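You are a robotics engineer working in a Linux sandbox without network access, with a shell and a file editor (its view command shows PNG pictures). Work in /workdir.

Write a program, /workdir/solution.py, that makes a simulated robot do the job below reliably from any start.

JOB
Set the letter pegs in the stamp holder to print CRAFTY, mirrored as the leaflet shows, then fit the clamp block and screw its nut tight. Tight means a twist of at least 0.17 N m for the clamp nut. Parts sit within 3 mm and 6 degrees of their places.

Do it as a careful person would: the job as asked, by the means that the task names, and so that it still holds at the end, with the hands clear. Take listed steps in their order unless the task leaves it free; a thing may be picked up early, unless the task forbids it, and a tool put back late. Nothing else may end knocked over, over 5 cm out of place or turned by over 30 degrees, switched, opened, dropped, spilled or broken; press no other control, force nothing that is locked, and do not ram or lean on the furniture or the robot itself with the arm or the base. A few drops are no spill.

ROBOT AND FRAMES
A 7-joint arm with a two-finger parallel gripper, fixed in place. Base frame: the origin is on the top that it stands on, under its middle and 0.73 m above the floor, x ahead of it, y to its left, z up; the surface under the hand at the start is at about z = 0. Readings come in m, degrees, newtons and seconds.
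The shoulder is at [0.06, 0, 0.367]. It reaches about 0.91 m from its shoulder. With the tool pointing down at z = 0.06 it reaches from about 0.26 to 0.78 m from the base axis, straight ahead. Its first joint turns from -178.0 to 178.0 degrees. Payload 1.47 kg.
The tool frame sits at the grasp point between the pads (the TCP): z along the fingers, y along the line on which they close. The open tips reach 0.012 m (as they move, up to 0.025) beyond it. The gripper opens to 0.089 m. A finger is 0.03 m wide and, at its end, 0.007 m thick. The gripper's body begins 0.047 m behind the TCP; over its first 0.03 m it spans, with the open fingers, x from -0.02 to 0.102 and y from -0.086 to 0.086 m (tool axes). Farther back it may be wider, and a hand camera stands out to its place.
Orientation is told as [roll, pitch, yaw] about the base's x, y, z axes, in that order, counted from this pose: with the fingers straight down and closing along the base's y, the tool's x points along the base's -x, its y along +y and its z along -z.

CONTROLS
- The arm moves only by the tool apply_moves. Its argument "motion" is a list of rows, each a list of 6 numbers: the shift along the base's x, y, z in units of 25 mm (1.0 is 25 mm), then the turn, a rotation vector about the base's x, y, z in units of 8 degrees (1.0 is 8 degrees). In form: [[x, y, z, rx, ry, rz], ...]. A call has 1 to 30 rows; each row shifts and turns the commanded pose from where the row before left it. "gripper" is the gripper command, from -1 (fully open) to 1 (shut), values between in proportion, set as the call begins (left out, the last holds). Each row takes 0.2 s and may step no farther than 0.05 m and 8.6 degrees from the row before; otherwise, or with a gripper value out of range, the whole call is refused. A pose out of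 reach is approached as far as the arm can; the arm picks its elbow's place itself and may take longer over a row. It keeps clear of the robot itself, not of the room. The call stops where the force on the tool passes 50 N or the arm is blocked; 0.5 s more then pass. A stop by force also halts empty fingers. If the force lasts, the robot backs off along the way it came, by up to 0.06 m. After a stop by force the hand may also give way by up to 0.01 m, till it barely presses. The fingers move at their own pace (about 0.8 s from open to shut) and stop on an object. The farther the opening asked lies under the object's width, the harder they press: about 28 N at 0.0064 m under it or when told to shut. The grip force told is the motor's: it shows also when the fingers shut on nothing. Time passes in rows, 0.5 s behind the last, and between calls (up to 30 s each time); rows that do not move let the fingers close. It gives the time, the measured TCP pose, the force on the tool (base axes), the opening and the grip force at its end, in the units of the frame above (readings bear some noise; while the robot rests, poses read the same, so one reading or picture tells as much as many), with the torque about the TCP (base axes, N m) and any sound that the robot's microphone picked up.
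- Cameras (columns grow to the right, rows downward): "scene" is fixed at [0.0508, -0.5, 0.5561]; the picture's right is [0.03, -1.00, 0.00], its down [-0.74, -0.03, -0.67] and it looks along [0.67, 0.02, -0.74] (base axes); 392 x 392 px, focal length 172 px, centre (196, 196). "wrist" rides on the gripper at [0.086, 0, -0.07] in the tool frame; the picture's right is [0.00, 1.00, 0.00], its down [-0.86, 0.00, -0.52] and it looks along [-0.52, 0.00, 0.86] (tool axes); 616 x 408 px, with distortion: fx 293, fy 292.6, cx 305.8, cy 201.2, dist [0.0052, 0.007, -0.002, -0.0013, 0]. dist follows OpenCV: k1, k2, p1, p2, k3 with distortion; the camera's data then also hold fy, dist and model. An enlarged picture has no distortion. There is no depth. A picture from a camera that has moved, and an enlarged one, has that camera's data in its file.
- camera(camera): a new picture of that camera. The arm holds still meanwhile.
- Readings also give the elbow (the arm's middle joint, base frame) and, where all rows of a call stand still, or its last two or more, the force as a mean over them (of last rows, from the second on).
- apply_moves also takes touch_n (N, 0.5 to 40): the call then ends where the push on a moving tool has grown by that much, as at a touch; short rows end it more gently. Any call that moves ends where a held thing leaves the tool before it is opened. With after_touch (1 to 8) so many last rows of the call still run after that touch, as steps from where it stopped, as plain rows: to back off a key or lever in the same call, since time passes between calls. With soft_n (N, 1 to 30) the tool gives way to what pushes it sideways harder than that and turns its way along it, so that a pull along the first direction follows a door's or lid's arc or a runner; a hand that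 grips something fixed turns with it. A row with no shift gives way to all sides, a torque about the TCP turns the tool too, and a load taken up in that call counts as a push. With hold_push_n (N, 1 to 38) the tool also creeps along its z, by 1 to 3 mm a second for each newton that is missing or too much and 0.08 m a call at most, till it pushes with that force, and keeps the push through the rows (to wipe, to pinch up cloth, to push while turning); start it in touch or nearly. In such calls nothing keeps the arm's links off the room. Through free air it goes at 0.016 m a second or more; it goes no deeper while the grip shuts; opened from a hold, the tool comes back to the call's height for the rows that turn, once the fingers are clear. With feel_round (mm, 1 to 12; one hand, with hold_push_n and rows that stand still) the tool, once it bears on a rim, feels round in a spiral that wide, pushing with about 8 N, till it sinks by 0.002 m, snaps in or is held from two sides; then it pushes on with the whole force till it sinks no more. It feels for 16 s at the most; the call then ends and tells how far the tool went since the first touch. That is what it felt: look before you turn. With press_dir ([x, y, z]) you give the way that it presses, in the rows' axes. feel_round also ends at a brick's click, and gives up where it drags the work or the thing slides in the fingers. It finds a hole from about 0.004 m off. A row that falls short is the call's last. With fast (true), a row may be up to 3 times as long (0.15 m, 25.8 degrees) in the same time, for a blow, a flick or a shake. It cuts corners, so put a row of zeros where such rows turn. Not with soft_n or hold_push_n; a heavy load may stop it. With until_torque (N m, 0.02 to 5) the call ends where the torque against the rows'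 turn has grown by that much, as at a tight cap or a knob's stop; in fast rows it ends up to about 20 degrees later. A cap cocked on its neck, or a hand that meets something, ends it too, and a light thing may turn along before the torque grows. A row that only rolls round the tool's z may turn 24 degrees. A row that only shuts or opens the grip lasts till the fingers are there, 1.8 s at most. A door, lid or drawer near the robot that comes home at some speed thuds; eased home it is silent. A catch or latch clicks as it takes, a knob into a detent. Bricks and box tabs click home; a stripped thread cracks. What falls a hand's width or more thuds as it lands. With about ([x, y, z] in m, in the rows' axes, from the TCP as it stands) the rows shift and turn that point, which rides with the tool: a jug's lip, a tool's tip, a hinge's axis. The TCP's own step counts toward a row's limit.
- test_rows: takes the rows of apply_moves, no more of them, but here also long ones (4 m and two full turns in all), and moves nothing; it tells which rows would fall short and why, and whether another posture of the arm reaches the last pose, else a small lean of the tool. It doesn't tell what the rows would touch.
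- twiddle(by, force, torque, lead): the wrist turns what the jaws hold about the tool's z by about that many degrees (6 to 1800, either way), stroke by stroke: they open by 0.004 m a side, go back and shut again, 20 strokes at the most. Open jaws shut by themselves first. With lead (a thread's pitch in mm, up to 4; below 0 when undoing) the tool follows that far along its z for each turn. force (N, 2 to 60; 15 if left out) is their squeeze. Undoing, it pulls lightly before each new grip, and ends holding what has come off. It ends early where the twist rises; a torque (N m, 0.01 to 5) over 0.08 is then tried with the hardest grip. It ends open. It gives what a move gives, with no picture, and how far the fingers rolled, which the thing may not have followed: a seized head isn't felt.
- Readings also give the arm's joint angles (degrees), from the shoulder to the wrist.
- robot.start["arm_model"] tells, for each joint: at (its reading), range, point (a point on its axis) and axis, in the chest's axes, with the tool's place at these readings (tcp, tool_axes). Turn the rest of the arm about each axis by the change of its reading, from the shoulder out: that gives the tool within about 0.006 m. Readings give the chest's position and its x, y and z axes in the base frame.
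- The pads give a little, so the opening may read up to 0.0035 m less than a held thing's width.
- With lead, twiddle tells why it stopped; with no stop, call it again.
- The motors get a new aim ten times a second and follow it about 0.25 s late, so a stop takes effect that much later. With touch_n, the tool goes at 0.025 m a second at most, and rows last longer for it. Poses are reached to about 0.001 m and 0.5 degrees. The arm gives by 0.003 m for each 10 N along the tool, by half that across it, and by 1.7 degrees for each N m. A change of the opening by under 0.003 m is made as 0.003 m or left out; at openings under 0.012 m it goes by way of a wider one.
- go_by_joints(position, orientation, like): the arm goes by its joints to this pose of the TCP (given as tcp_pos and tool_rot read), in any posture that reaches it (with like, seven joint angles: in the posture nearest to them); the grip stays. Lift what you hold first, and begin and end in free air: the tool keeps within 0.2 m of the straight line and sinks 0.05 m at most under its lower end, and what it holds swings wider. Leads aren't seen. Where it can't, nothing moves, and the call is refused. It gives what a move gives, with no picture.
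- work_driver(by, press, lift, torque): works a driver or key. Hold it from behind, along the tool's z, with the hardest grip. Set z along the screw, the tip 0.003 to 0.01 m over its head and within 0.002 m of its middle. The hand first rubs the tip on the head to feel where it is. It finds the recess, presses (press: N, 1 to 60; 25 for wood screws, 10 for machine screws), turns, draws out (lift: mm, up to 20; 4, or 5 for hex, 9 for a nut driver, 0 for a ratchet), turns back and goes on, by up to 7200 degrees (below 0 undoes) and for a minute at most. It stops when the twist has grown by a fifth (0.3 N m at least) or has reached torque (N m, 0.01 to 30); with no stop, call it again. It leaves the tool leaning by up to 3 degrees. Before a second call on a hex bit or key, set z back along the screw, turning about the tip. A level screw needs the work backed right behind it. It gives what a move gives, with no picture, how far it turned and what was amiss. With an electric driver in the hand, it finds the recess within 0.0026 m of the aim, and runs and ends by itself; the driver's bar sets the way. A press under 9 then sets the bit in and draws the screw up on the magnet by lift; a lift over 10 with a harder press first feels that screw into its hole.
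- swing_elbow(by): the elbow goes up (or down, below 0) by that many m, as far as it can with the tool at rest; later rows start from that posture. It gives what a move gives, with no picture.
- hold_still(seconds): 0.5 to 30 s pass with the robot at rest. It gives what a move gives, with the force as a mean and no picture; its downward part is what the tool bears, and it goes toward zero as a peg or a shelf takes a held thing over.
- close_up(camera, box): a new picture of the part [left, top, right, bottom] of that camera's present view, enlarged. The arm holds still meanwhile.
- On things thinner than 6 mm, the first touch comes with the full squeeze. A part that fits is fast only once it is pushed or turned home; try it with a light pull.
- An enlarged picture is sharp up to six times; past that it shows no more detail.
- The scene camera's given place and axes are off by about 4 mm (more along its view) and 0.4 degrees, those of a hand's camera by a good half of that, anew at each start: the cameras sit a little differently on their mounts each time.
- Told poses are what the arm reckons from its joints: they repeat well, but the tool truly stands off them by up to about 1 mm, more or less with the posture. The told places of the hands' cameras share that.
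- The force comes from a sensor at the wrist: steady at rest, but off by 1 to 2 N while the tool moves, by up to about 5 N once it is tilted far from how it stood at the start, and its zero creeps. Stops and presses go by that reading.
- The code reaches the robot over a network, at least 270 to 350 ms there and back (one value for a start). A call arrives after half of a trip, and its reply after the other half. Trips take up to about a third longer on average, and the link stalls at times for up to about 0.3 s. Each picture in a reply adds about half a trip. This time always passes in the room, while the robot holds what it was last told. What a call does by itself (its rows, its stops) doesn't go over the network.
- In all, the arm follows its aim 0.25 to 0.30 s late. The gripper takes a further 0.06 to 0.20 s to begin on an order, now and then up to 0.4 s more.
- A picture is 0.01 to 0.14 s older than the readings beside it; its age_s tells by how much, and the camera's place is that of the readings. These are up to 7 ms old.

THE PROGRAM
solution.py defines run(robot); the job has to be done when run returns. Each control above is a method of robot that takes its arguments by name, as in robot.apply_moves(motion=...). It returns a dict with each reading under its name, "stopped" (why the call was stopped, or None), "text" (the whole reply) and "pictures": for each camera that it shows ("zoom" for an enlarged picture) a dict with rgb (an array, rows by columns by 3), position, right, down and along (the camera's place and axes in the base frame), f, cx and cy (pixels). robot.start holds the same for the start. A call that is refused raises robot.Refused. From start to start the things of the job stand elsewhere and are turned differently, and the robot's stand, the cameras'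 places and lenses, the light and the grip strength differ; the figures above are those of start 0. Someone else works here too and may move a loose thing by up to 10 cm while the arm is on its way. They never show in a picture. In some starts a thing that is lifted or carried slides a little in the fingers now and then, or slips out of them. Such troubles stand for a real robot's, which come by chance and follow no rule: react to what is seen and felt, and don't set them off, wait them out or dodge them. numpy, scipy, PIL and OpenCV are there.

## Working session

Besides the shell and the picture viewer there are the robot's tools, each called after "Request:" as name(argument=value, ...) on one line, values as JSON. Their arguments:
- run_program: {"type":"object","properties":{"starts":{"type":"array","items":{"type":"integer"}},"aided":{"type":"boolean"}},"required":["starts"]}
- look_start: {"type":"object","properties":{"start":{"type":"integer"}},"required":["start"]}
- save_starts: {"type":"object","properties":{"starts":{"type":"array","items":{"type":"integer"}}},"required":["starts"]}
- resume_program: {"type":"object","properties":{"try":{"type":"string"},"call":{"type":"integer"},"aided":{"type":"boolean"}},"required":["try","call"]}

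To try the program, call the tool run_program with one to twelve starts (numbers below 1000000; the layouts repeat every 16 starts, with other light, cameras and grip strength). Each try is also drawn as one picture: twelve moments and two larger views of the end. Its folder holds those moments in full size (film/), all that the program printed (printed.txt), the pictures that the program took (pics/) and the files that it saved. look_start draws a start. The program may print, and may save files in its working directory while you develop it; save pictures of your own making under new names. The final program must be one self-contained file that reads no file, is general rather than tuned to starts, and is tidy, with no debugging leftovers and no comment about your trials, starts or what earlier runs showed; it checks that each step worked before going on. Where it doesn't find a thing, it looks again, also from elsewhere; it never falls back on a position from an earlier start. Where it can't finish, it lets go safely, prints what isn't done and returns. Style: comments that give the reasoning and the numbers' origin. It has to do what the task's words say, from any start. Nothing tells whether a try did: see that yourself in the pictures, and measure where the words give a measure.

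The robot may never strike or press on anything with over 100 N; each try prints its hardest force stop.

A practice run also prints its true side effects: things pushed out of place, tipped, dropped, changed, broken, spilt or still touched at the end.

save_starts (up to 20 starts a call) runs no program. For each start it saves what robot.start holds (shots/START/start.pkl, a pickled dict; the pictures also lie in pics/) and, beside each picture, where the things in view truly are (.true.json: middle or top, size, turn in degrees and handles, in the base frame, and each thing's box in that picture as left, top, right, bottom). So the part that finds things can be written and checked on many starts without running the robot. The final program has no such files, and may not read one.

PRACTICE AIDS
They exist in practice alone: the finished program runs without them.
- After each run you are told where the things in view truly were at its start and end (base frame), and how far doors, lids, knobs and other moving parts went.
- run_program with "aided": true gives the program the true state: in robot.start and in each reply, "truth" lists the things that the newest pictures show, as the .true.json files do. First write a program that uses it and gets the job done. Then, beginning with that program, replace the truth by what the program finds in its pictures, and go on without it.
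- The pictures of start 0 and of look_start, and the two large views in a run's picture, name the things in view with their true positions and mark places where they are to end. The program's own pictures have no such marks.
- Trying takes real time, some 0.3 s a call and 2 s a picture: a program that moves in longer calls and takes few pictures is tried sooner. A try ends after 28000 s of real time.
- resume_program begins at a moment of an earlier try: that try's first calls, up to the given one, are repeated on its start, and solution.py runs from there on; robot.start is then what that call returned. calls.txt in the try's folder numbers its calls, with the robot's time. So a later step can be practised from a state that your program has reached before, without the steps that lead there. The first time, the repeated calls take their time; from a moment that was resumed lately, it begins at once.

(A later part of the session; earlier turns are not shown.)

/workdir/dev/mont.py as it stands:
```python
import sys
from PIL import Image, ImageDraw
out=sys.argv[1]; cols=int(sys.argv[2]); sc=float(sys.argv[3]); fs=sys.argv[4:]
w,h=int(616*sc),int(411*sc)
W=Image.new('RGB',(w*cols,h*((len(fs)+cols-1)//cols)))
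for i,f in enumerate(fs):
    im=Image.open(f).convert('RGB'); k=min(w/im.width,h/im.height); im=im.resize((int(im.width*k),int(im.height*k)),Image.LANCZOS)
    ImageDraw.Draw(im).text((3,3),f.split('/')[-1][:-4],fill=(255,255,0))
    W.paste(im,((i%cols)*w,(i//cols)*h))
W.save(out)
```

View /workdir/pics/m.png

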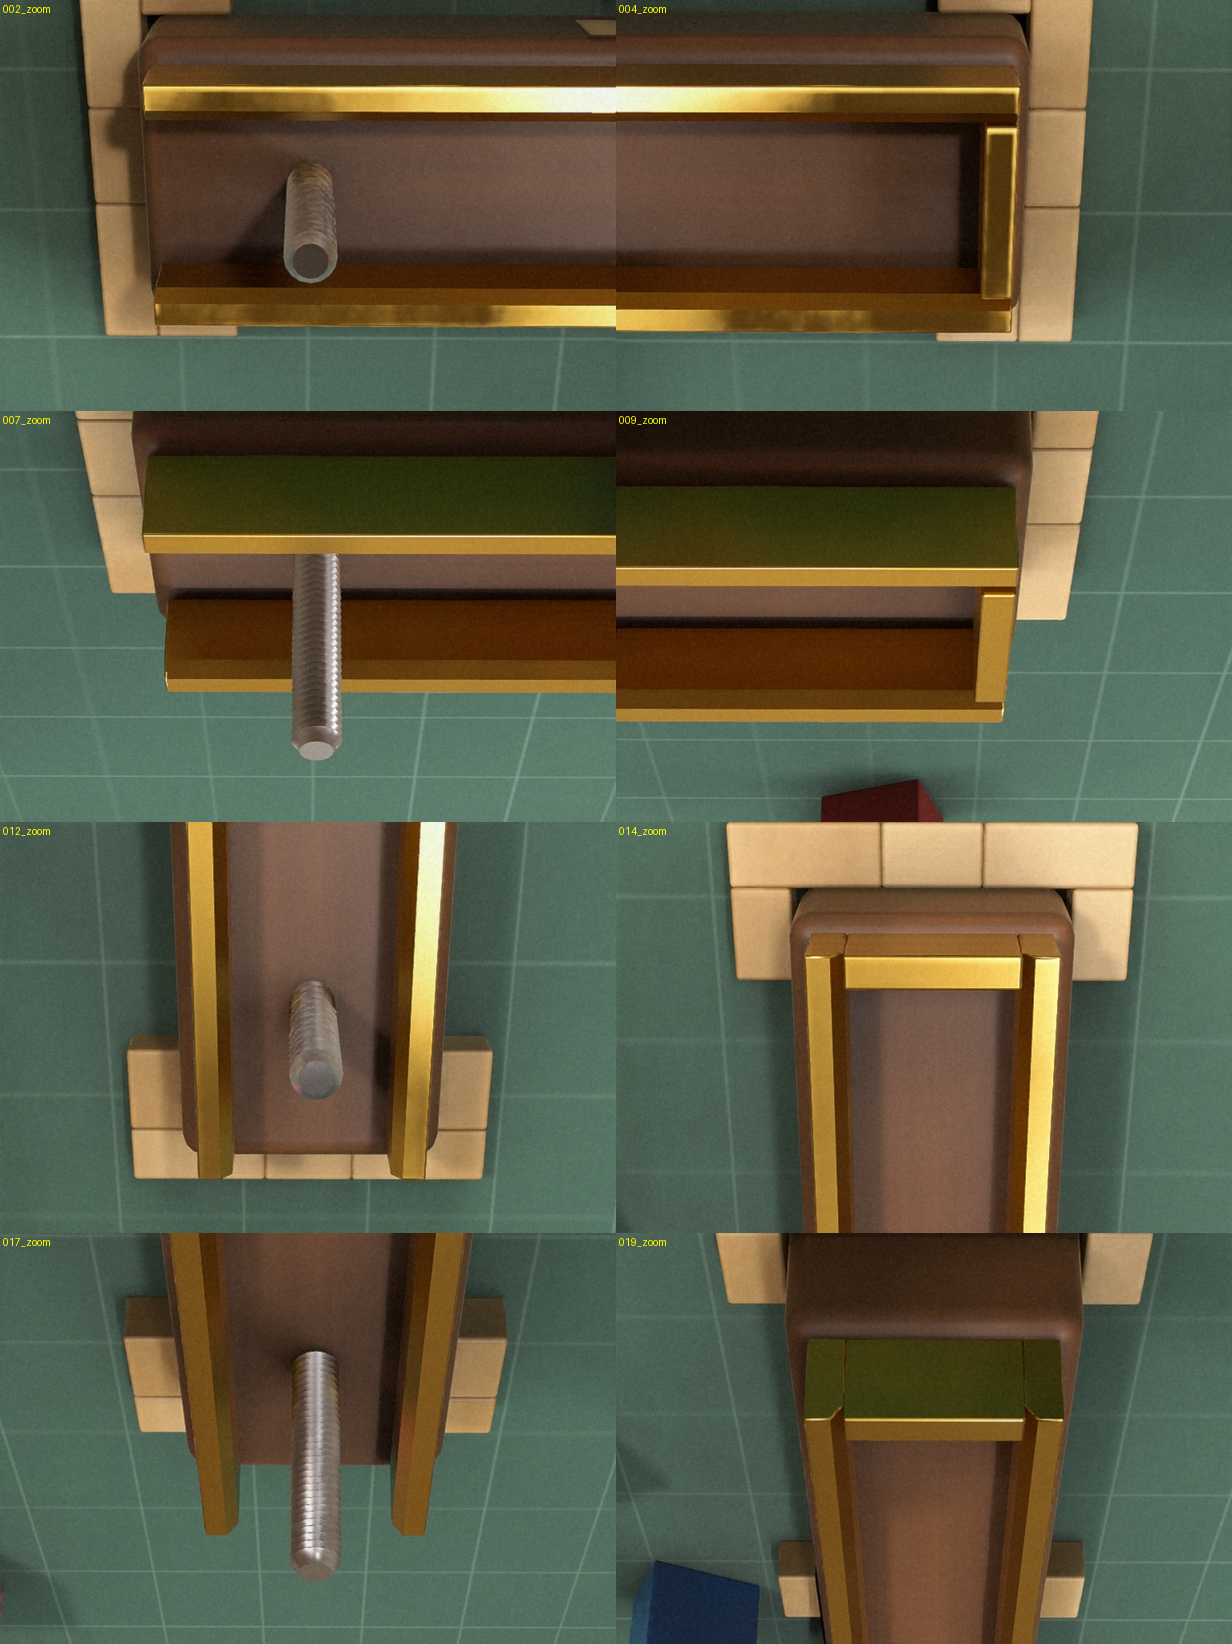

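View /workdir/pics/m2.png

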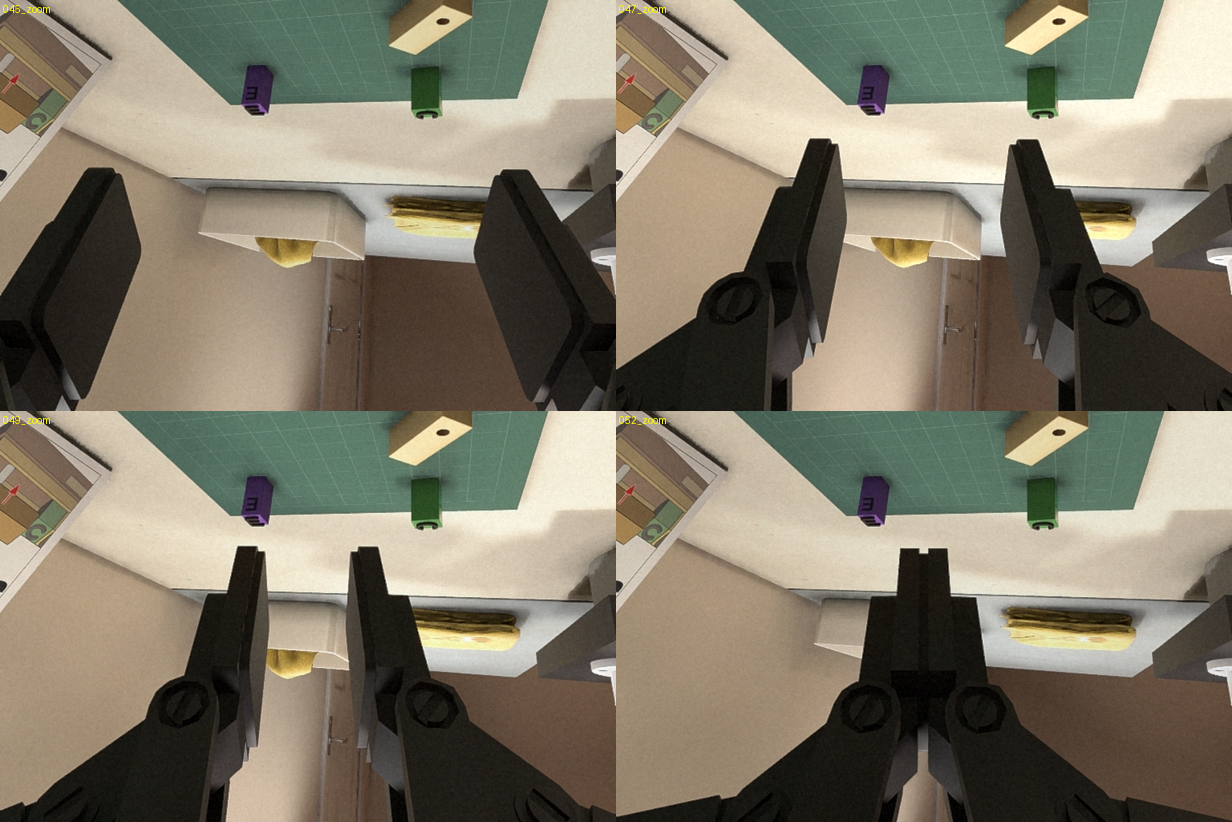

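```bash
cd /workdir; cat > dev/tri.py <<'EOF'
import json,numpy as np
from scipy.optimize import least_squares
from scipy.spatial.transform import Rotation as Rot
D='runs/005_start0/pics/'
obs={
'002':dict(stud=(310,261),no=(143,87),ni=(143,111),fi=(155,304),fo=(155,325)),
'007':dict(stud=(316,340),no=(143,124),ni=(145,142),nb=(149,45),fi=(166,268),fo=(167,280),fb=(167,189),fc=(165,249)),
'012':dict(stud=(315,256),no=(199,356),ni=(223,356),fi=(402,356),fo=(425,356),fc=(391,350)),
'017':dict(stud=(316,338),no=(205,302),ni=(230,302),fi=(400,302),fo=(424,302),fc=(391,290)),
'004':dict(No=(402,88),Ni=(401,112),Fi=(395,310),Fo=(394,331),eni=(370,128),eno=(401,128),efo=(395,298),efi=(367,298)),
'009':dict(No=(401,158),Ni=(400,175),Nb=(398,76),Fi=(387,298),Fo=(386,310),eni=(367,183),eno=(398,183),efo=(389,291),efi=(360,291)),
'014':dict(No=(190,135),Ni=(215,135),Fi=(420,135),Fo=(443,135),eno=(230,135),efo=(404,135),eni=(231,166),efi=(404,167),Nb=(195,112),Fb=(438,112)),
'019':dict(No=(189,187),Ni=(215,187),Fi=(421,187),Fo=(447,187),Nb=(192,107),Fb=(444,107),eno=(229,186),efo=(407,186),eni=(231,207),efi=(406,207)),
}
obs['002']['nb']=(150,66); obs['002']['fb']=(162,264)
cams={k:json.load(open(D+k+'_zoom.json')) for k in obs}
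names=sorted({n for o in obs.values() for n in o})
def res(x):
    r=[];dR=Rot.from_rotvec(x[3:6]).as_matrix()
    for k,o in obs.items():
        c=cams[k];A=np.array([c['right'],c['down'],c['along']]);p=np.array(c['position'])+A.T@x[:3]
        for n,uv in o.items():
            d=dR@A@(x[6+3*names.index(n):9+3*names.index(n)]-p)
            r+=[c['cx']+c['f']*d[0]/d[2]-uv[0],c['cy']+c['f']*d[1]/d[2]-uv[1]]
    return np.r_[r,x[:3]/0.002,x[3:6]/0.004]
x0=np.r_[np.zeros(6),np.tile([0.33,-0.455,0.03],len(names))]
s=least_squares(res,x0,x_scale=1e-3);print(s.x[:3]*1e3,np.degrees(s.x[3:6]),np.std(s.fun))
for i,n in enumerate(names):
    P=s.x[6+3*i:9+3*i];print(n,np.round([-(P[1]+0.455)*1e3,(P[0]-0.33)*1e3,P[2]*1e3],2))
print(cams['002'])
EOF
python3 dev/tri.py; grep -n -i "short" runs/005_start0/printed.txt | head
```

```text
[-0.55256298  1.14243025  0.41633314] [-0.36159375  0.01246384  0.17135874] 0.723798603791786
Fb [-79.62  14.53  29.4 ]
Fi [-79.54  11.42  41.18]
Fo [-79.54  14.22  41.12]
Nb [-79.53 -15.21  29.49]
Ni [-79.45 -12.2   41.19]
No [-79.43 -15.03  41.24]
efi [-75.98   9.85  41.21]
efo [-79.59   9.76  41.2 ]
eni [-75.87 -10.48  41.03]
eno [-79.43 -10.5   40.99]
fb [79.97 10.22 28.86]
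fc [79.83 10.   38.98]
fi [79.74 11.29 41.09]
fo [79.91 14.36 40.8 ]
nb [ 79.96 -15.14  28.92]
ni [ 80.   -12.11  40.78]
no [ 79.85 -15.17  40.98]
stud [60.26 -0.52 60.02]
{'position': [0.2817, -0.5157, 0.2042], 'right': [-0.0015, 1.0, 0.0], 'down': [0.8551, 0.0012, 0.5186], 'along': [0.5186, 0.0008, -0.8551], 'f': 1338.5, 'cx': 299.7, 'cy': 568.5, 'age_s': 0.022}
24:{'stopped': None, 'text': 'would fall short: row 1, 2 (row 1: the arm is stretched; short by 0.207 m and 0.0 degrees; another posture of the arm reaches the last pose)', 'would fall short': 'row 1, 2 (row 1: the arm is stretched; short by 0.207 m and 0.0 degrees; another posture of the arm reaches the last pose)', 'pictures': {}}
```

```bash
cd /workdir
cat > dev/base.py <<'EOF'
import numpy as np, cv2
from scipy.spatial.transform import Rotation as Rot
R0=np.diag([-1.,1.,-1.])
def rot_of(rpy): return Rot.from_euler('xyz',rpy,degrees=True).as_matrix()@R0
def wrap(a): return (a+180)%360-180
def show(tag,l):
    print(tag,l['t'],l['tcp_pos'],l['tool_rot'],'F',l['force'],l['ft_torque'],'w',l['gripper_width'],l['finger_force'],l['stopped'],'q',l['joint angles'],{k:v for k,v in l.items() if k not in KNOWN})
KNOWN={'stopped', 'text', 't', 'tcp_pos', 'tool_rot', 'force', 'ft_torque', 'gripper_width', 'finger_force', 'joint angles', 'elbow', "joints allow a turn about the tool's z of", 'chest position', 'chest axes', 'truth', 'pictures','arm_model'}
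class Arm:
    def __init__(s,robot):
        s.r=robot; s.last=robot.start
    @property
    def p(s): return np.array(s.last['tcp_pos'])
    @property
    def R(s): return rot_of(s.last['tool_rot'])
    def go(s,p,rpy=None,step=0.045,tag='go',**k):
        p0=s.p; e0=np.array(s.last['tool_rot'],float); e1=e0.copy() if rpy is None else np.array(rpy,float)
        sp=lambda p,e: wrap(np.degrees(np.arctan2(p[1],p[0]))-e[2]+180)
        daz=wrap(np.degrees(np.arctan2(p[1],p[0])-np.arctan2(p0[1],p0[0])))
        if rpy is not None: e1[2]=e0[2]+daz-(sp(p,e1)-sp(p0,e0))
        n=int(max(1,np.ceil(np.linalg.norm(p-p0)/step),np.ceil(np.linalg.norm(e1-e0)/7.5)))
        rows=[]
        for i in range(n):
            w=Rot.from_matrix(rot_of(e0+(e1-e0)*(i+1)/n)@rot_of(e0+(e1-e0)*i/n).T).as_rotvec(degrees=True)
            rows.append(list((p-p0)/n/0.025)+list(w/8))
        if 'touch_n' not in k: rows+=[[0]*6]*2
        for i in range(0,len(rows),30):
            s.last=s.r.apply_moves(motion=rows[i:i+30],**k)
        show(f'{tag} {np.round(p,4)}',s.last); return s.last
    def grip(s,w):
        s.last=s.r.apply_moves(motion=[[0]*6],gripper=float(np.clip(1-2*w/0.0888,-1,1))); show('grip',s.last)
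CAM=np.array([0.086,0,-0.07]); CAX=np.array([[0,1,0],[-0.855,0,-0.5185],[-0.5185,0,0.855]])
def zoom_at(robot,a,P,half):
    l=a.last; R=rot_of(l['tool_rot']); c=np.array(l['tcp_pos'])+R@CAM
    d=CAX@R.T@(np.array(P)-c); u=305.8+293*d[0]/d[2]; v=201.2+293*d[1]/d[2]
    h=max(half*293/d[2],34); w=h*616/408
    u=np.clip(u,w,616-w); v=np.clip(v,h,408-h)
    return robot.close_up(camera='wrist',box=[int(u-w),int(v-h),int(u+w),int(v+h)])
def view(a,P,yaw,pitch,dist,off=15):
    R=rot_of([0,pitch,yaw]); t=np.radians(off)
    ray=R@(CAX[2]*np.cos(t)-CAX[1]*np.sin(t))
    a.go(np.array(P)-dist*ray-R@CAM,[0,pitch,yaw])
EOF
cat dev/base.py > solution.py; cat >> solution.py <<'EOF'
def run(robot):
    a=Arm(robot); T={t['name'].split()[0] if 'peg' in t['name'] else t['name']:t for t in robot.start['truth']} if isinstance(robot.start['truth'],list) else None
    if T is None: print(robot.start['truth'])
    H=np.array([0.33,-0.455,0]); hx=np.array([0,-1.,0]); up=np.array([0,0,1.])
    for i,c in enumerate(['red','white','orange','blue','yellow','green']):
        t=T[c]; P=np.array(t['centre']); yaw=t['yaw']; ex=np.array([np.cos(np.radians(yaw)),np.sin(np.radians(yaw)),0])
        flip=180 if abs(wrap(np.degrees(np.arctan2(P[1],P[0]))-yaw))<150 else 0
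        g=P+0.0085*ex+0.025*up     # tips at the peg's middle
        a.go(a.p*[1,1,0]+0.14*up); a.grip(0.034)
        a.go(g*[1,1,0]+0.12*up,[0,0,yaw+flip]); a.go(g+0.04*up,[0,0,yaw+flip]); zoom_at(robot,a,P,0.028)
        a.go(g,[0,0,yaw+flip],touch_n=6); a.grip(0.0)
        a.go(g*[1,1,0]+0.13*up); zoom_at(robot,a,a.p+P-g,0.028)
        S=H+hx*(-0.068+0.016*i)+0.046*up; g=S+0.0085*hx+0.025*up
        a.go(g+0.003*hx+0.05*up,[0,0,-90+flip]); a.go(g+0.003*hx+0.018*up,[0,0,-90+flip])
        if i<2: zoom_at(robot,a,S,0.035)
        a.go(g+0.003*hx-0.002*up,touch_n=4,step=0.002,tag='down')
        a.go(a.p+0.0008*up,tag='ease')
        a.go(a.p-0.006*hx,touch_n=3,step=0.001,tag='slide')
        a.last=robot.hold_still(seconds=0.5); show('still',a.last)
        a.grip(0.034); a.go(a.p+0.04*up)
    zoom_at(robot,a,H+0.06*up,0.05)
    for P in (T['clamp block']['centre'],T['clamp nut']['centre']):
        a.go(a.p*[1,1,0]+0.14*up); a.grip(0.088)
        for yaw,pitch in ((90,10),(90,-35),(180,-20)):
            view(a,P,yaw,pitch,0.18); zoom_at(robot,a,P,0.028)
EOF
```

```text
(no output)
```

Request:
run_program(starts=[0], aided=true)

```text
start 0: the program ran to its end; ended at 223 s after 121 calls; force stops 0; side effects: none; picture: runs/006_start0/film.png
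truly, at the start (base frame, m): red letter peg middle [0.423, -0.393, 0.024], turned 19.0 degrees; white letter peg middle [0.474, -0.45, 0.018], turned 168.0 degrees; orange letter peg middle [0.262, -0.421, 0.024], turned 118.0 degrees; blue letter peg middle [0.286, -0.466, 0.024], turned -115.0 degrees; yellow letter peg middle [0.167, -0.508, 0.018], turned 116.0 degrees; green letter peg middle [0.27, -0.211, 0.024], turned -82.0 degrees; clamp block middle [0.266, -0.299, 0.016], turned -130.0 degrees; clamp nut middle [0.155, -0.642, 0.006], turned -39.0 degrees; stamp holder middle [0.33, -0.455, 0.033], turned -90.0 degrees; stamp project board middle [0.33, -0.455, 0.007], turned -90.0 degrees; purple letter peg middle [0.4, -0.225, 0.024], turned 0.0 degrees; stamp leaflet middle [0.624, -0.459, 0.133], turned -90.0 degrees; pink letter peg middle [0.26, -0.595, 0.024], turned -90.0 degrees
truly, at the end (base frame, m): red letter peg middle [0.33, -0.386, 0.046], turned -90.0 degrees; white letter peg middle [0.33, -0.402, 0.046], turned -90.0 degrees; clamp block middle [0.266, -0.299, 0.016], turned -130.0 degrees; clamp nut middle [0.155, -0.642, 0.006], turned -39.0 degrees; pink letter peg middle [0.26, -0.595, 0.024], turned -90.0 degrees; stamp holder middle [0.33, -0.454, 0.033], turned -90.0 degrees; stamp project board middle [0.33, -0.455, 0.007], turned -90.0 degrees
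ce': [0.01, -0.53, -0.19]}
go [ 0.3299 -0.4716  0.1112] 194.9 [0.3298, -0.4717, 0.1113] [-0.2, 0.4, 89.7] F [0.0, 0.4, -0.2] [-0.06, 0.0, 0.0] w 0.034 0.1 None q [-84.2, 35.3, 25.4, 110.7, -23.5, 38.7, 45.8] {'mean force': [0.0, 0.5, 0.42]}
go [ 0.3298 -0.4717  0.14  ] 197.1 [0.3295, -0.4711, 0.1394] [-0.2, 0.4, 89.8] F [0.2, 0.2, -0.3] [-0.02, 0.03, -0.01] w 0.034 0.1 None q [-85.2, 31.7, 26.8, 110.9, -21.0, 41.7, 44.2] {'mean force': [0.08, 0.28, 0.07]}
grip 199.1 [0.3295, -0.4711, 0.1392] [-0.2, 0.3, 89.8] F [0.1, 0.1, -0.3] [0.0, 0.0, -0.01] w 0.0881 0.0 None q [-85.2, 31.8, 26.8, 110.9, -21.0, 41.7, 44.2] {'mean force': [0.16, 0.2, -0.28]}
go [ 0.266  -0.246   0.1111] 201.5 [0.2661, -0.2469, 0.1112] [-0.1, 9.6, 89.8] F [-0.3, 0.3, -0.3] [-0.04, -0.05, 0.0] w 0.0881 0.0 None q [-78.3, 1.2, 24.3, 163.0, -37.4, 10.1, 72.8] {'mean force': [-0.3, 0.91, -0.38]}
go [ 0.266  -0.3287  0.1207] 204.6 [0.266, -0.3286, 0.1208] [0.3, -34.9, 90.2] F [0.5, 0.1, 0.8] [-0.06, 0.05, 0.06] w 0.0881 0.1 None q [-89.8, 31.7, 26.0, 115.7, 1.2, 67.2, 25.5] {'mean force': [0.39, 0.02, 0.82]}
go [ 0.2676 -0.299   0.1248] 208.9 [0.2678, -0.2985, 0.1253] [-0.3, -20.1, 180.0] F [-0.1, 0.0, -0.2] [0.01, -0.02, -0.01] w 0.0881 0.0 None q [-86.3, 16.2, 37.7, 137.4, -33.2, 49.2, -22.1] {'mean force': [-0.05, -0.12, -0.11]}
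go [ 0.2678 -0.2985  0.14  ] 210.9 [0.2673, -0.2985, 0.1393] [-0.3, -20.1, 179.9] F [-0.1, -0.3, -0.4] [0.05, -0.01, -0.02] w 0.0881 0.1 None q [-87.0, 13.4, 38.7, 137.7, -30.3, 50.4, -24.6] {'mean force': [-0.19, -0.23, -0.02]}
grip 212.0 [0.2674, -0.2984, 0.1392] [-0.3, -20.1, 179.9] F [-0.1, -0.4, -0.1] [0.06, -0.03, -0.03] w 0.0881 0.0 None q [-87.0, 13.4, 38.7, 137.7, -30.3, 50.4, -24.5] {'mean force': [-0.13, -0.41, -0.25]}
go [ 0.155  -0.589   0.1011] 215.8 [0.1555, -0.5893, 0.102] [0.1, 10.4, 90.5] F [-0.1, 0.2, 0.0] [-0.02, -0.02, 0.0] w 0.0881 0.0 None q [-91.1, 38.1, 10.8, 107.3, -18.3, 25.9, 22.3] {'mean force': [-0.11, -0.1, -0.19]}
go [ 0.155  -0.6717  0.1107] 218.2 [0.1553, -0.6399, 0.1068] [0.2, -17.4, 89.8] F [0.1, 0.3, 0.1] [-0.03, 0.0, 0.01] w 0.0881 0.0 None q [-85.7, 76.2, 12.3, 30.5, -9.3, 91.0, 10.5] {'out of reach, approached as far as the arm can': 'row 5 (row 5: the arm is stretched; short by 0.009 m and 5.0 degrees)'}
go [ 0.1566 -0.642   0.1148] 222.6 [0.1571, -0.6421, 0.1151] [0.0, -19.9, -179.8] F [-0.1, 0.1, -0.1] [0.0, -0.03, 0.0] w 0.0881 0.0 None q [-83.1, 55.4, 12.2, 70.2, -32.8, 64.4, -58.9] {'mean force': [-0.14, -0.03, -0.05]}
```

```bash
cd /workdir; cut -c1-230 runs/006_start0/printed.txt | sed -n '1,32p' | sed 's/ q \[/ q[/; s/mean force/mf/'; grep -E "^(down|slide|still)" runs/006_start0/printed.txt | cut -c1-130 | tail -12; python3 dev/mont.py pics/m.png 3 0.75 $(ls runs/006_start0/pics/*zoom.png | sed -n '1,6p;13,21p')
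```

```text
go [ 0.3578 -0.3904  0.14  ] 2.1 [0.3575, -0.3909, 0.1401] [0.0, 0.0, 0.0] F [-0.1, 0.0, -0.4] [0.0, -0.02, 0.0] w 0.0888 0.0 None q[-50.5, 21.0, -2.3, 123.7, 1.4, 35.3, 126.2] {'mf': [-0.02, -0.28, -0.62]}
grip 4.0 [0.3575, -0.3908, 0.1402] [0.0, 0.0, 0.0] F [-0.1, -0.1, -0.2] [0.01, -0.01, -0.01] w 0.0336 0.0 None q[-50.5, 21.0, -2.3, 123.7, 1.4, 35.3, 126.2] {'mf': [-0.16, -0.08, -0.29]}
go [ 0.431  -0.3902  0.12  ] 10.7 [0.4308, -0.3904, 0.1211] [0.1, 0.0, -161.0] F [-0.1, -0.3, -0.3] [0.06, -0.02, 0.0] w 0.0336 0.0 None q[-79.2, 36.5, 35.2, 111.0, -30.8, 42.1, -44.8] {'mf': [-0.05, -0.15, -0.19]}
go [ 0.431  -0.3902  0.089 ] 12.1 [0.4306, -0.3902, 0.0889] [0.1, 0.0, -161.1] F [-0.3, -0.2, 0.0] [0.03, -0.05, 0.0] w 0.0336 0.0 None q[-77.0, 40.2, 32.2, 110.6, -33.4, 38.7, -43.1] {'mf': [-0.17, -0.25, -0.55]}
go [ 0.431  -0.3902  0.049 ] 15.1 [0.4304, -0.39, 0.049] [0.1, -0.1, -161.1] F [0.0, 0.1, -0.5] [-0.01, 0.0, 0.0] w 0.0336 0.1 None q[-74.2, 45.1, 28.4, 109.2, -36.3, 34.9, -41.2] {}
grip 16.5 [0.4307, -0.3902, 0.0491] [0.1, -0.1, -161.1] F [-0.2, 0.2, -0.2] [-0.04, -0.04, 0.0] w 0.02 28.1 None q[-74.2, 45.1, 28.4, 109.1, -36.3, 34.9, -41.3] {'mf': [-0.15, 0.11, -0.2]}
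go [ 0.431  -0.3902  0.13  ] 18.2 [0.4316, -0.3903, 0.1302] [0.1, 0.0, -161.1] F [0.0, 0.1, -0.2] [-0.01, 0.01, 0.0] w 0.02 27.8 None q[-79.9, 35.6, 36.2, 110.9, -30.3, 43.2, -45.1] {'mf': [-0.27, 0.36, 0.2]}
go [ 0.33   -0.3985  0.121 ] 23.0 [0.3293, -0.3975, 0.1215] [-0.4, 0.0, 90.5] F [0.0, -0.1, -0.2] [0.02, -0.01, 0.0] w 0.02 27.7 None q[-71.3, 22.7, 15.0, 126.4, -10.2, 31.8, 40.8] {'mf': [-0.11, -0.09, -0.36]}
go [ 0.33   -0.3985  0.089 ] 24.4 [0.3299, -0.3985, 0.0881] [0.1, 0.0, 90.0] F [-0.1, 0.0, 0.0] [-0.01, -0.01, -0.01] w 0.02 27.1 None q[-69.0, 27.7, 12.5, 125.5, -12.6, 27.9, 43.2] {'mf': [0.05, -0.06, -0.48]}
down [ 0.33   -0.3985  0.069 ] 28.2 [0.3301, -0.3989, 0.0713] [0.1, 0.0, 90.0] F [0.0, -0.2, -0.1] [0.05, -0.02, 0.0] w 0.02 28.5 stopped in row 10: the force on the tool changed by as much as was asked; the commanded pose now lie
ease [ 0.3301 -0.3989  0.0721] 29.7 [0.3301, -0.399, 0.0721] [0.1, 0.0, 90.0] F [0.0, -0.2, -0.6] [0.03, -0.01, -0.01] w 0.02 27.4 None q[-68.1, 30.2, 11.3, 125.0, -13.3, 25.9, 43.7] {'mf': [0.02, -0.02, -0.49]}
slide [ 0.3301 -0.393   0.0721] 32.1 [0.33, -0.3947, 0.0723] [0.1, 0.1, 90.0] F [-0.2, -0.7, 0.0] [-0.02, -0.03, -0.02] w 0.02 27.8 stopped in row 7: the force on the tool changed by as much as was asked; the commanded pose now li
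still 33.5 [0.33, -0.3947, 0.0723] [0.1, 0.1, 90.0] F [-0.2, -0.3, 0.0] [-0.05, -0.03, -0.02] w 0.02 26.9 None q[-67.9, 29.7, 11.3, 125.9, -13.2, 25.5, 44.0] {'mf': [-0.16, -0.51, -0.09]}
grip 34.9 [0.33, -0.3947, 0.0722] [0.1, 0.1, 89.7] F [-0.4, 0.2, -0.3] [-0.03, -0.07, -0.01] w 0.034 0.1 None q[-67.8, 29.7, 11.2, 125.9, -13.2, 25.5, 44.2] {'mf': [-0.3, -0.02, -0.19]}
go [ 0.33   -0.3947  0.1122] 36.4 [0.3302, -0.3948, 0.1122] [0.1, 0.1, 89.6] F [-0.3, 0.2, -0.1] [-0.03, -0.05, -0.01] w 0.034 0.1 None q[-69.0, 23.7, 13.0, 126.6, -10.4, 30.6, 42.2] {'mf': [-0.31, 0.23, 0.19]}
go [ 0.3302 -0.3948  0.14  ] 37.9 [0.3302, -0.3945, 0.1396] [0.1, 0.1, 89.7] F [0.1, -0.1, -0.3] [0.01, 0.02, -0.01] w 0.034 0.1 None q[-69.5, 19.8, 13.8, 126.5, -8.4, 34.5, 40.8] {'mf': [-0.27, 0.15, 0.13]}
grip 38.9 [0.3302, -0.3945, 0.1395] [0.1, 0.0, 89.7] F [-0.2, -0.2, -0.3] [0.03, -0.03, -0.01] w 0.034 0.0 None q[-69.5, 19.8, 13.8, 126.5, -8.4, 34.5, 40.8] {'mf': [-0.13, -0.07, -0.19]}
go [ 0.4657 -0.4482  0.12  ] 43.0 [0.4658, -0.4482, 0.1204] [0.2, 0.1, -11.7] F [-0.1, 0.2, -0.2] [-0.02, -0.02, -0.01] w 0.034 0.0 None q[-44.3, 41.0, -4.3, 93.8, 4.1, 45.5, 141.3] {'mf': [-0.11, 0.03, -0.2]}
go [ 0.4657 -0.4482  0.083 ] 44.5 [0.466, -0.448, 0.083] [-0.3, 0.0, -12.2] F [-0.1, 0.1, -0.2] [-0.01, -0.02, 0.0] w 0.034 0.2 None q[-43.8, 45.1, -4.7, 94.0, 4.7, 40.9, 141.6] {'mf': [-0.11, -0.14, -0.6]}
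go [ 0.4657 -0.4482  0.043 ] 47.4 [0.466, -0.4482, 0.043] [0.2, 0.1, -12.2] F [-0.4, 0.0, 0.0] [0.01, -0.06, 0.0] w 0.034 0.0 None q[-44.0, 50.4, -4.5, 92.0, 5.8, 37.9, 140.7] {}
grip 48.9 [0.4657, -0.4482, 0.0432] [0.1, 0.1, -12.2] F [-0.4, 0.3, -0.1] [-0.02, -0.06, 0.0] w 0.02 27.5 None q[-44.0, 50.4, -4.5, 92.1, 5.8, 37.9, 140.7] {'mf': [-0.41, 0.24, -0.3]}
go [ 0.4657 -0.4482  0.13  ] 50.6 [0.4654, -0.4482, 0.1299] [0.1, 0.1, -12.2] F [-0.4, 0.1, -0.6] [-0.02, -0.05, -0.01] w 0.02 27.7 None q[-44.0, 40.0, -4.6, 93.9, 4.2, 46.4, 141.6] {'mf': [-0.39, 0.29, 0.02]}
go [ 0.33   -0.4145  0.121 ] 55.1 [0.3298, -0.4143, 0.1213] [0.0, -0.3, 90.0] F [-0.2, 0.0, -0.3] [0.0, -0.03, 0.0] w 0.02 28.0 None q[-70.3, 24.8, 13.3, 122.6, -9.8, 33.8, 40.0] {'mf': [-0.19, 0.31, -0.33]}
go [ 0.33   -0.4145  0.089 ] 56.6 [0.33, -0.4144, 0.0885] [0.0, 0.3, 90.0] F [-0.4, 0.1, -0.3] [-0.02, -0.06, -0.01] w 0.02 27.9 None q[-70.2, 29.3, 12.8, 122.7, -13.4, 28.9, 42.7] {'mf': [-0.05, -0.03, -0.78]}
down [ 0.33   -0.4145  0.069 ] 59.9 [0.3304, -0.4148, 0.0766] [0.0, 0.3, 90.0] F [-0.3, 0.2, 0.2] [0.0, -0.02, 0.0] w 0.02 28.0 stopped in row 9: the force on the tool changed by as much as was asked; the commanded pose now lies o
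ease [ 0.3304 -0.4148  0.0774] 61.5 [0.3304, -0.4148, 0.0776] [0.0, 0.3, 90.0] F [-0.4, 0.3, -0.1] [-0.04, -0.06, -0.01] w 0.02 28.2 None q[-69.6, 31.0, 12.0, 122.3, -13.8, 27.7, 43.0] {'mf': [-0.32, 0.18, -0.22]}
slide [ 0.3304 -0.4088  0.0776] 64.0 [0.3299, -0.4103, 0.0774] [0.0, 0.4, 89.9] F [-0.5, -0.8, -0.7] [-0.1, -0.09, 0.0] w 0.02 27.6 stopped in row 7: the force on the tool changed by as much as was asked; the commanded pose now li
still 65.3 [0.3299, -0.4102, 0.0774] [0.0, 0.4, 90.0] F [-0.3, -0.9, -0.4] [-0.09, -0.06, 0.0] w 0.02 27.7 None q[-69.3, 30.5, 11.9, 123.3, -13.8, 27.1, 43.4] {'mf': [-0.44, -0.9, -0.52]}
grip 66.8 [0.3302, -0.4098, 0.0771] [0.0, -0.1, 90.0] F [-0.2, 0.1, -0.2] [-0.01, -0.04, -0.01] w 0.034 0.0 None q[-69.6, 30.7, 12.2, 123.0, -13.4, 27.7, 42.9] {'mf': [-0.27, -0.17, -0.3]}
go [ 0.3302 -0.4098  0.1171] 68.3 [0.3301, -0.4099, 0.1176] [0.0, -0.1, 90.0] F [-0.3, 0.0, -0.4] [-0.01, -0.05, 0.0] w 0.034 0.1 None q[-70.7, 24.8, 13.9, 123.6, -10.6, 32.8, 41.0] {'mf': [-0.43, 0.43, 0.08]}
go [ 0.3301 -0.4099  0.14  ] 69.8 [0.3301, -0.4101, 0.1396] [0.0, -0.1, 90.0] F [-0.3, 0.2, -0.3] [-0.03, -0.05, 0.0] w 0.034 0.1 None q[-71.1, 21.8, 14.5, 123.5, -9.1, 35.8, 39.9] {'mf': [-0.27, 0.34, -0.11]}
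grip 70.8 [0.3301, -0.4101, 0.1395] [0.0, -0.1, 90.0] F [-0.1, 0.4, -0.6] [-0.07, -0.02, 0.0] w 0.034 0.2 None q[-71.1, 21.8, 14.5, 123.5, -9.1, 35.8, 39.9] {'mf': [-0.22, 0.32, -0.38]}
down [ 0.33   -0.4305  0.069 ] 91.3 [0.3309, -0.431, 0.073] [0.2, 0.0, -89.6] F [-0.4, 0.0, 0.4] [0.0, -0.06, 0.0] w 0.02 28.0 sto
slide [ 0.3297 -0.425   0.074 ] 95.0 [0.3302, -0.426, 0.0739] [0.1, -0.1, -89.6] F [-0.6, -2.2, -0.2] [-0.03, 0.02, 0.02] w 0.02 2
still 96.4 [0.33, -0.4259, 0.0742] [0.2, -0.2, -89.6] F [0.0, -2.8, 0.1] [-0.07, 0.01, -0.01] w 0.02 28.2 None q [-96.9, 41.0, 39.
down [ 0.33   -0.4465  0.069 ] 123.6 [0.3298, -0.4468, 0.0714] [-0.2, 0.1, 89.9] F [-0.5, 0.9, 2.8] [0.02, 0.01, 0.0] w 0.02 27.8 
slide [ 0.3299 -0.4409  0.0713] 127.8 [0.3295, -0.4411, 0.0715] [-0.2, 0.2, 89.9] F [0.0, -1.0, 0.6] [-0.08, -0.04, -0.01] w 0.02 
still 129.2 [0.3296, -0.4414, 0.0715] [-0.1, 0.1, 89.9] F [-0.5, -0.1, 2.5] [0.01, -0.01, -0.01] w 0.02 27.5 None q [-67.4, 34.4, 
down [ 0.33   -0.4625  0.069 ] 155.1 [0.3299, -0.4624, 0.0708] [-0.3, 0.1, -89.8] F [-0.6, 0.3, 0.3] [-0.03, -0.06, 0.0] w 0.02 28
slide [ 0.329  -0.4565  0.0718] 158.8 [0.3292, -0.4572, 0.0713] [-0.2, -0.1, -89.9] F [0.3, -2.0, -0.3] [-0.1, -0.05, -0.01] w 0.0
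still 160.2 [0.3292, -0.4571, 0.0714] [-0.2, -0.1, -89.9] F [0.5, -2.4, -0.4] [-0.12, -0.04, -0.01] w 0.02 28.2 None q [-93.8, 43.
down [ 0.33   -0.4785  0.069 ] 186.9 [0.3299, -0.4781, 0.0706] [-0.2, 0.2, 89.7] F [-0.1, 0.2, 1.3] [-0.02, -0.01, 0.0] w 0.02 27.
slide [ 0.3298 -0.472   0.0707] 190.7 [0.3297, -0.4728, 0.0714] [-0.2, 0.4, 89.7] F [-0.1, -2.0, -0.4] [-0.11, -0.04, -0.02] w 0.0
still 192.0 [0.3298, -0.4728, 0.0714] [-0.1, 0.4, 89.7] F [-0.2, -2.3, -0.6] [-0.12, -0.03, 0.0] w 0.02 28.3 None q [-82.7, 40.6, 
```

View /workdir/pics/m.png

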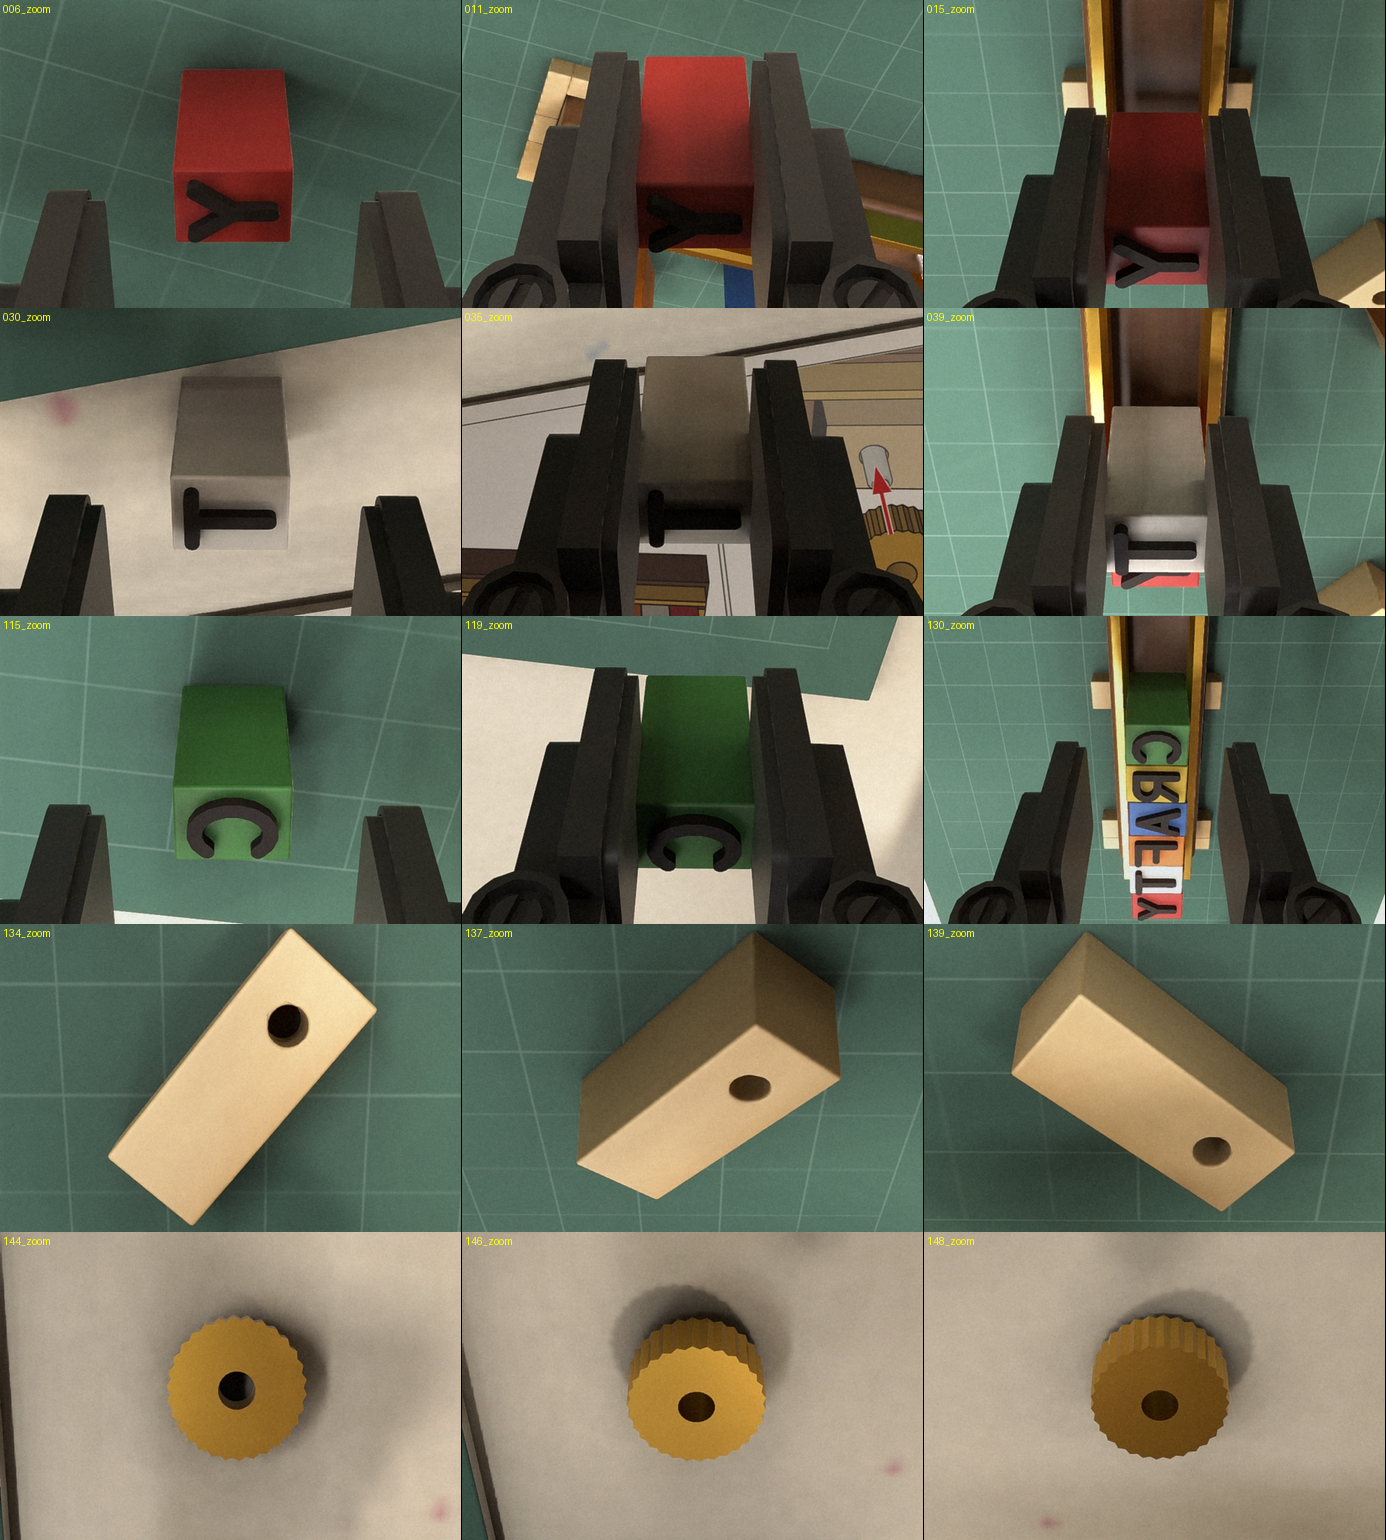

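```bash
cd /workdir; cat > dev/bp.py <<'EOF'
import json,numpy as np,cv2,glob
from scipy.spatial.transform import Rotation as Rot
def cam(f):
    c=json.load(open(f+'.json'));A=np.array([c['right'],c['down'],c['along']]);p=np.array(c['position'])+A.T@np.array([-0.55,1.14,0.42])*1e-3
    return p,Rot.from_rotvec([-0.36,0.012,0.171],degrees=True).as_matrix()@A,c
def bp(f,uv,z):
    p,A,c=cam(f);d=A.T@np.array([(uv[0]-c['cx'])/c['f'],(uv[1]-c['cy'])/c['f'],1]);return p+d*(z-p[2])/d[2]
D='runs/006_start0/pics/'
P=[bp(D+'134_zoom',np.array(u)/.75,0.027) for u in ((291,4),(378,86),(192,302),(108,233),(288,102),(309,102),(267,102))]
ex=(P[0]+P[1]-P[2]-P[3]);ex/=np.linalg.norm(ex);c=np.mean(P[:4],0);ey=np.cross([0,0,1],ex)
print(c,np.degrees(np.arctan2(ex[1],ex[0])));print(np.round([[(p-c)@ex*1e3,(p-c)@ey*1e3] for p in P],2),np.linalg.norm(P[5]-P[6]))
N=[bp(D+'144_zoom',np.array(u)/.75,0.013) for u in ((167,156),(307,156),(218,158),(255,158))];print(np.linalg.norm(N[0]-N[1]),np.linalg.norm(N[2]-N[3]),(N[0]+N[1])/2)
# peg: near face corners of 006
for z in (0.040,0.041,0.042):
    Q=[bp(D+'006_zoom',np.array(u)/.75,z) for u in ((174,171),(293,171),(291,241),(175,241))];print(z,np.round(Q,4).tolist(),np.linalg.norm(Q[0]-Q[1]),np.linalg.norm(Q[1]-Q[2]))
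Q=[bp(D+'006_zoom',np.array(u)/.75,0.007) for u in ((182,69),(284,69))];print(np.round(Q,4),np.linalg.norm(Q[0]-Q[1]))
EOF
python3 dev/bp.py; grep -n "" runs/006_start0/calls.txt | sed -n '98,108p'; grep "^down" runs/006_start0/printed.txt | head -1
cat dev/base.py > solution.py; cat >> solution.py <<'EOF'
def run(robot):
    a=Arm(robot); H=np.array([0.33,-0.455,0]); hx=np.array([0,-1.,0]); up=np.array([0,0,1.])
    a.go(a.p*[1,1,0]+0.14*up); a.grip(0.088)
    for y in (-0.395,-0.427,-0.459):
        view(a,[0.33,y,0.063],90,30,0.15,off=0); zoom_at(robot,a,[0.33,y,0.063],0.02)
    view(a,[0.33,-0.43,0.055],0,-40,0.17); zoom_at(robot,a,[0.33,-0.43,0.055],0.035)
    a.go(np.array([0.3,-0.4,0.14]),[0,0,0]); a.grip(0.034)
    P=np.array([0.266,-0.299,0.016]); yaw=-130
    ex=np.array([np.cos(np.radians(yaw)),np.sin(np.radians(yaw)),0])
    g=P+0.002*ex+0.025*up
    a.go(g+0.06*up,[0,0,yaw+180]); a.go(g,[0,0,yaw+180],touch_n=6); a.grip(0); a.go(g+0.09*up); zoom_at(robot,a,a.p+P-g,0.035)
    g=H+0.047*hx+(0.038+0.025)*up
    a.go(g+0.06*up,[0,0,90]); a.go(g+0.033*up,[0,0,90]); zoom_at(robot,a,a.p-0.025*up,0.04)
    a.go(g-0.002*up,touch_n=10,step=0.002,tag='down');zoom_at(robot,a,a.p-0.025*up,0.04)
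    a.grip(0.034); a.go(a.p+0.06*up); zoom_at(robot,a,H+0.045*hx+0.048*up,0.035)
    P=np.array([0.155,-0.642,0.006]); a.grip(0.04); g=P+0.021*up
    a.go(g+0.1*up,[0,0,90]); a.go(g+0.03*up); a.go(g,touch_n=6); a.grip(0); a.go(g+0.11*up); zoom_at(robot,a,a.p+P-g,0.03)
    g=H+0.060*hx+(0.065+0.021)*up
    a.go(g+0.04*up,[0,0,90]); a.go(g+0.004*up,[0,0,90]); zoom_at(robot,a,a.p-0.025*up,0.035)
    a.go(g-0.012*up,touch_n=4,step=0.001,tag='down');zoom_at(robot,a,a.p-0.025*up,0.035)
    for k in range(4):
        a.last=robot.twiddle(by=1080,lead=1.0,torque=0.25); show('twiddle',a.last); zoom_at(robot,a,H+0.06*hx+0.055*up,0.03)
    a.go(a.p+0.06*up)
    view(a,H+0.05*hx+0.05*up,0,-40,0.17); zoom_at(robot,a,H+0.05*hx+0.05*up,0.03)
EOF
```

```text
[ 0.26513367 -0.29908962  0.027     ] -130.31100046164366
[[ 24.6    9.81]
 [ 24.57  -9.81]
 [-24.61  -9.71]
 [-24.56   9.71]
 [ 12.84   0.04]
 [ 15.14  -2.67]
 [ 10.53   2.75]] 0.007117215336411072
0.024654305259350254 0.006520383650925307 [ 0.15479159 -0.64252718  0.013     ]
0.04 [[0.4259, -0.3813, 0.04], [0.4323, -0.3998, 0.04], [0.4184, -0.4048, 0.04], [0.4118, -0.3859, 0.04]] 0.01953258871709546 0.01476256111684631
0.041 [[0.4266, -0.3812, 0.041], [0.4329, -0.3995, 0.041], [0.4191, -0.4044, 0.041], [0.4126, -0.3857, 0.041]] 0.019370395843220554 0.014639977149714586
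0.042 [[0.4273, -0.381, 0.042], [0.4335, -0.3992, 0.042], [0.4199, -0.4041, 0.042], [0.4134, -0.3855, 0.042]] 0.0192082029693457 0.014517393182582772
[[ 0.4267 -0.3808  0.007 ]
 [ 0.4332 -0.3996  0.007 ]] 0.019914337796589264
98:98 184.0 s apply_moves
99:99 186.9 s apply_moves
100:100 188.4 s apply_moves
101:101 190.7 s apply_moves
102:102 192.0 s hold_still
103:103 193.5 s apply_moves
104:104 194.9 s apply_moves
105:105 195.5 s close_up
106:106 197.1 s apply_moves
107:107 199.1 s apply_moves
108:108 201.5 s apply_moves
down [ 0.33   -0.3985  0.069 ] 28.2 [0.3301, -0.3989, 0.0713] [0.1, 0.0, 90.0] F [0.0, -0.2, -0.1] [0.05, -0.02, 0.0] w 0.02 28.5 stopped in row 10: the force on the tool changed by as much as was asked; the commanded pose now lies on the row's line, as far along as the tool got q [-68.1, 30.3, 11.3, 125.0, -13.3, 25.8, 43.7] {'stopped in row 10': "the force on the tool changed by as much as was asked; the commanded pose now lies on the row's line, as far along as the tool got"}
```

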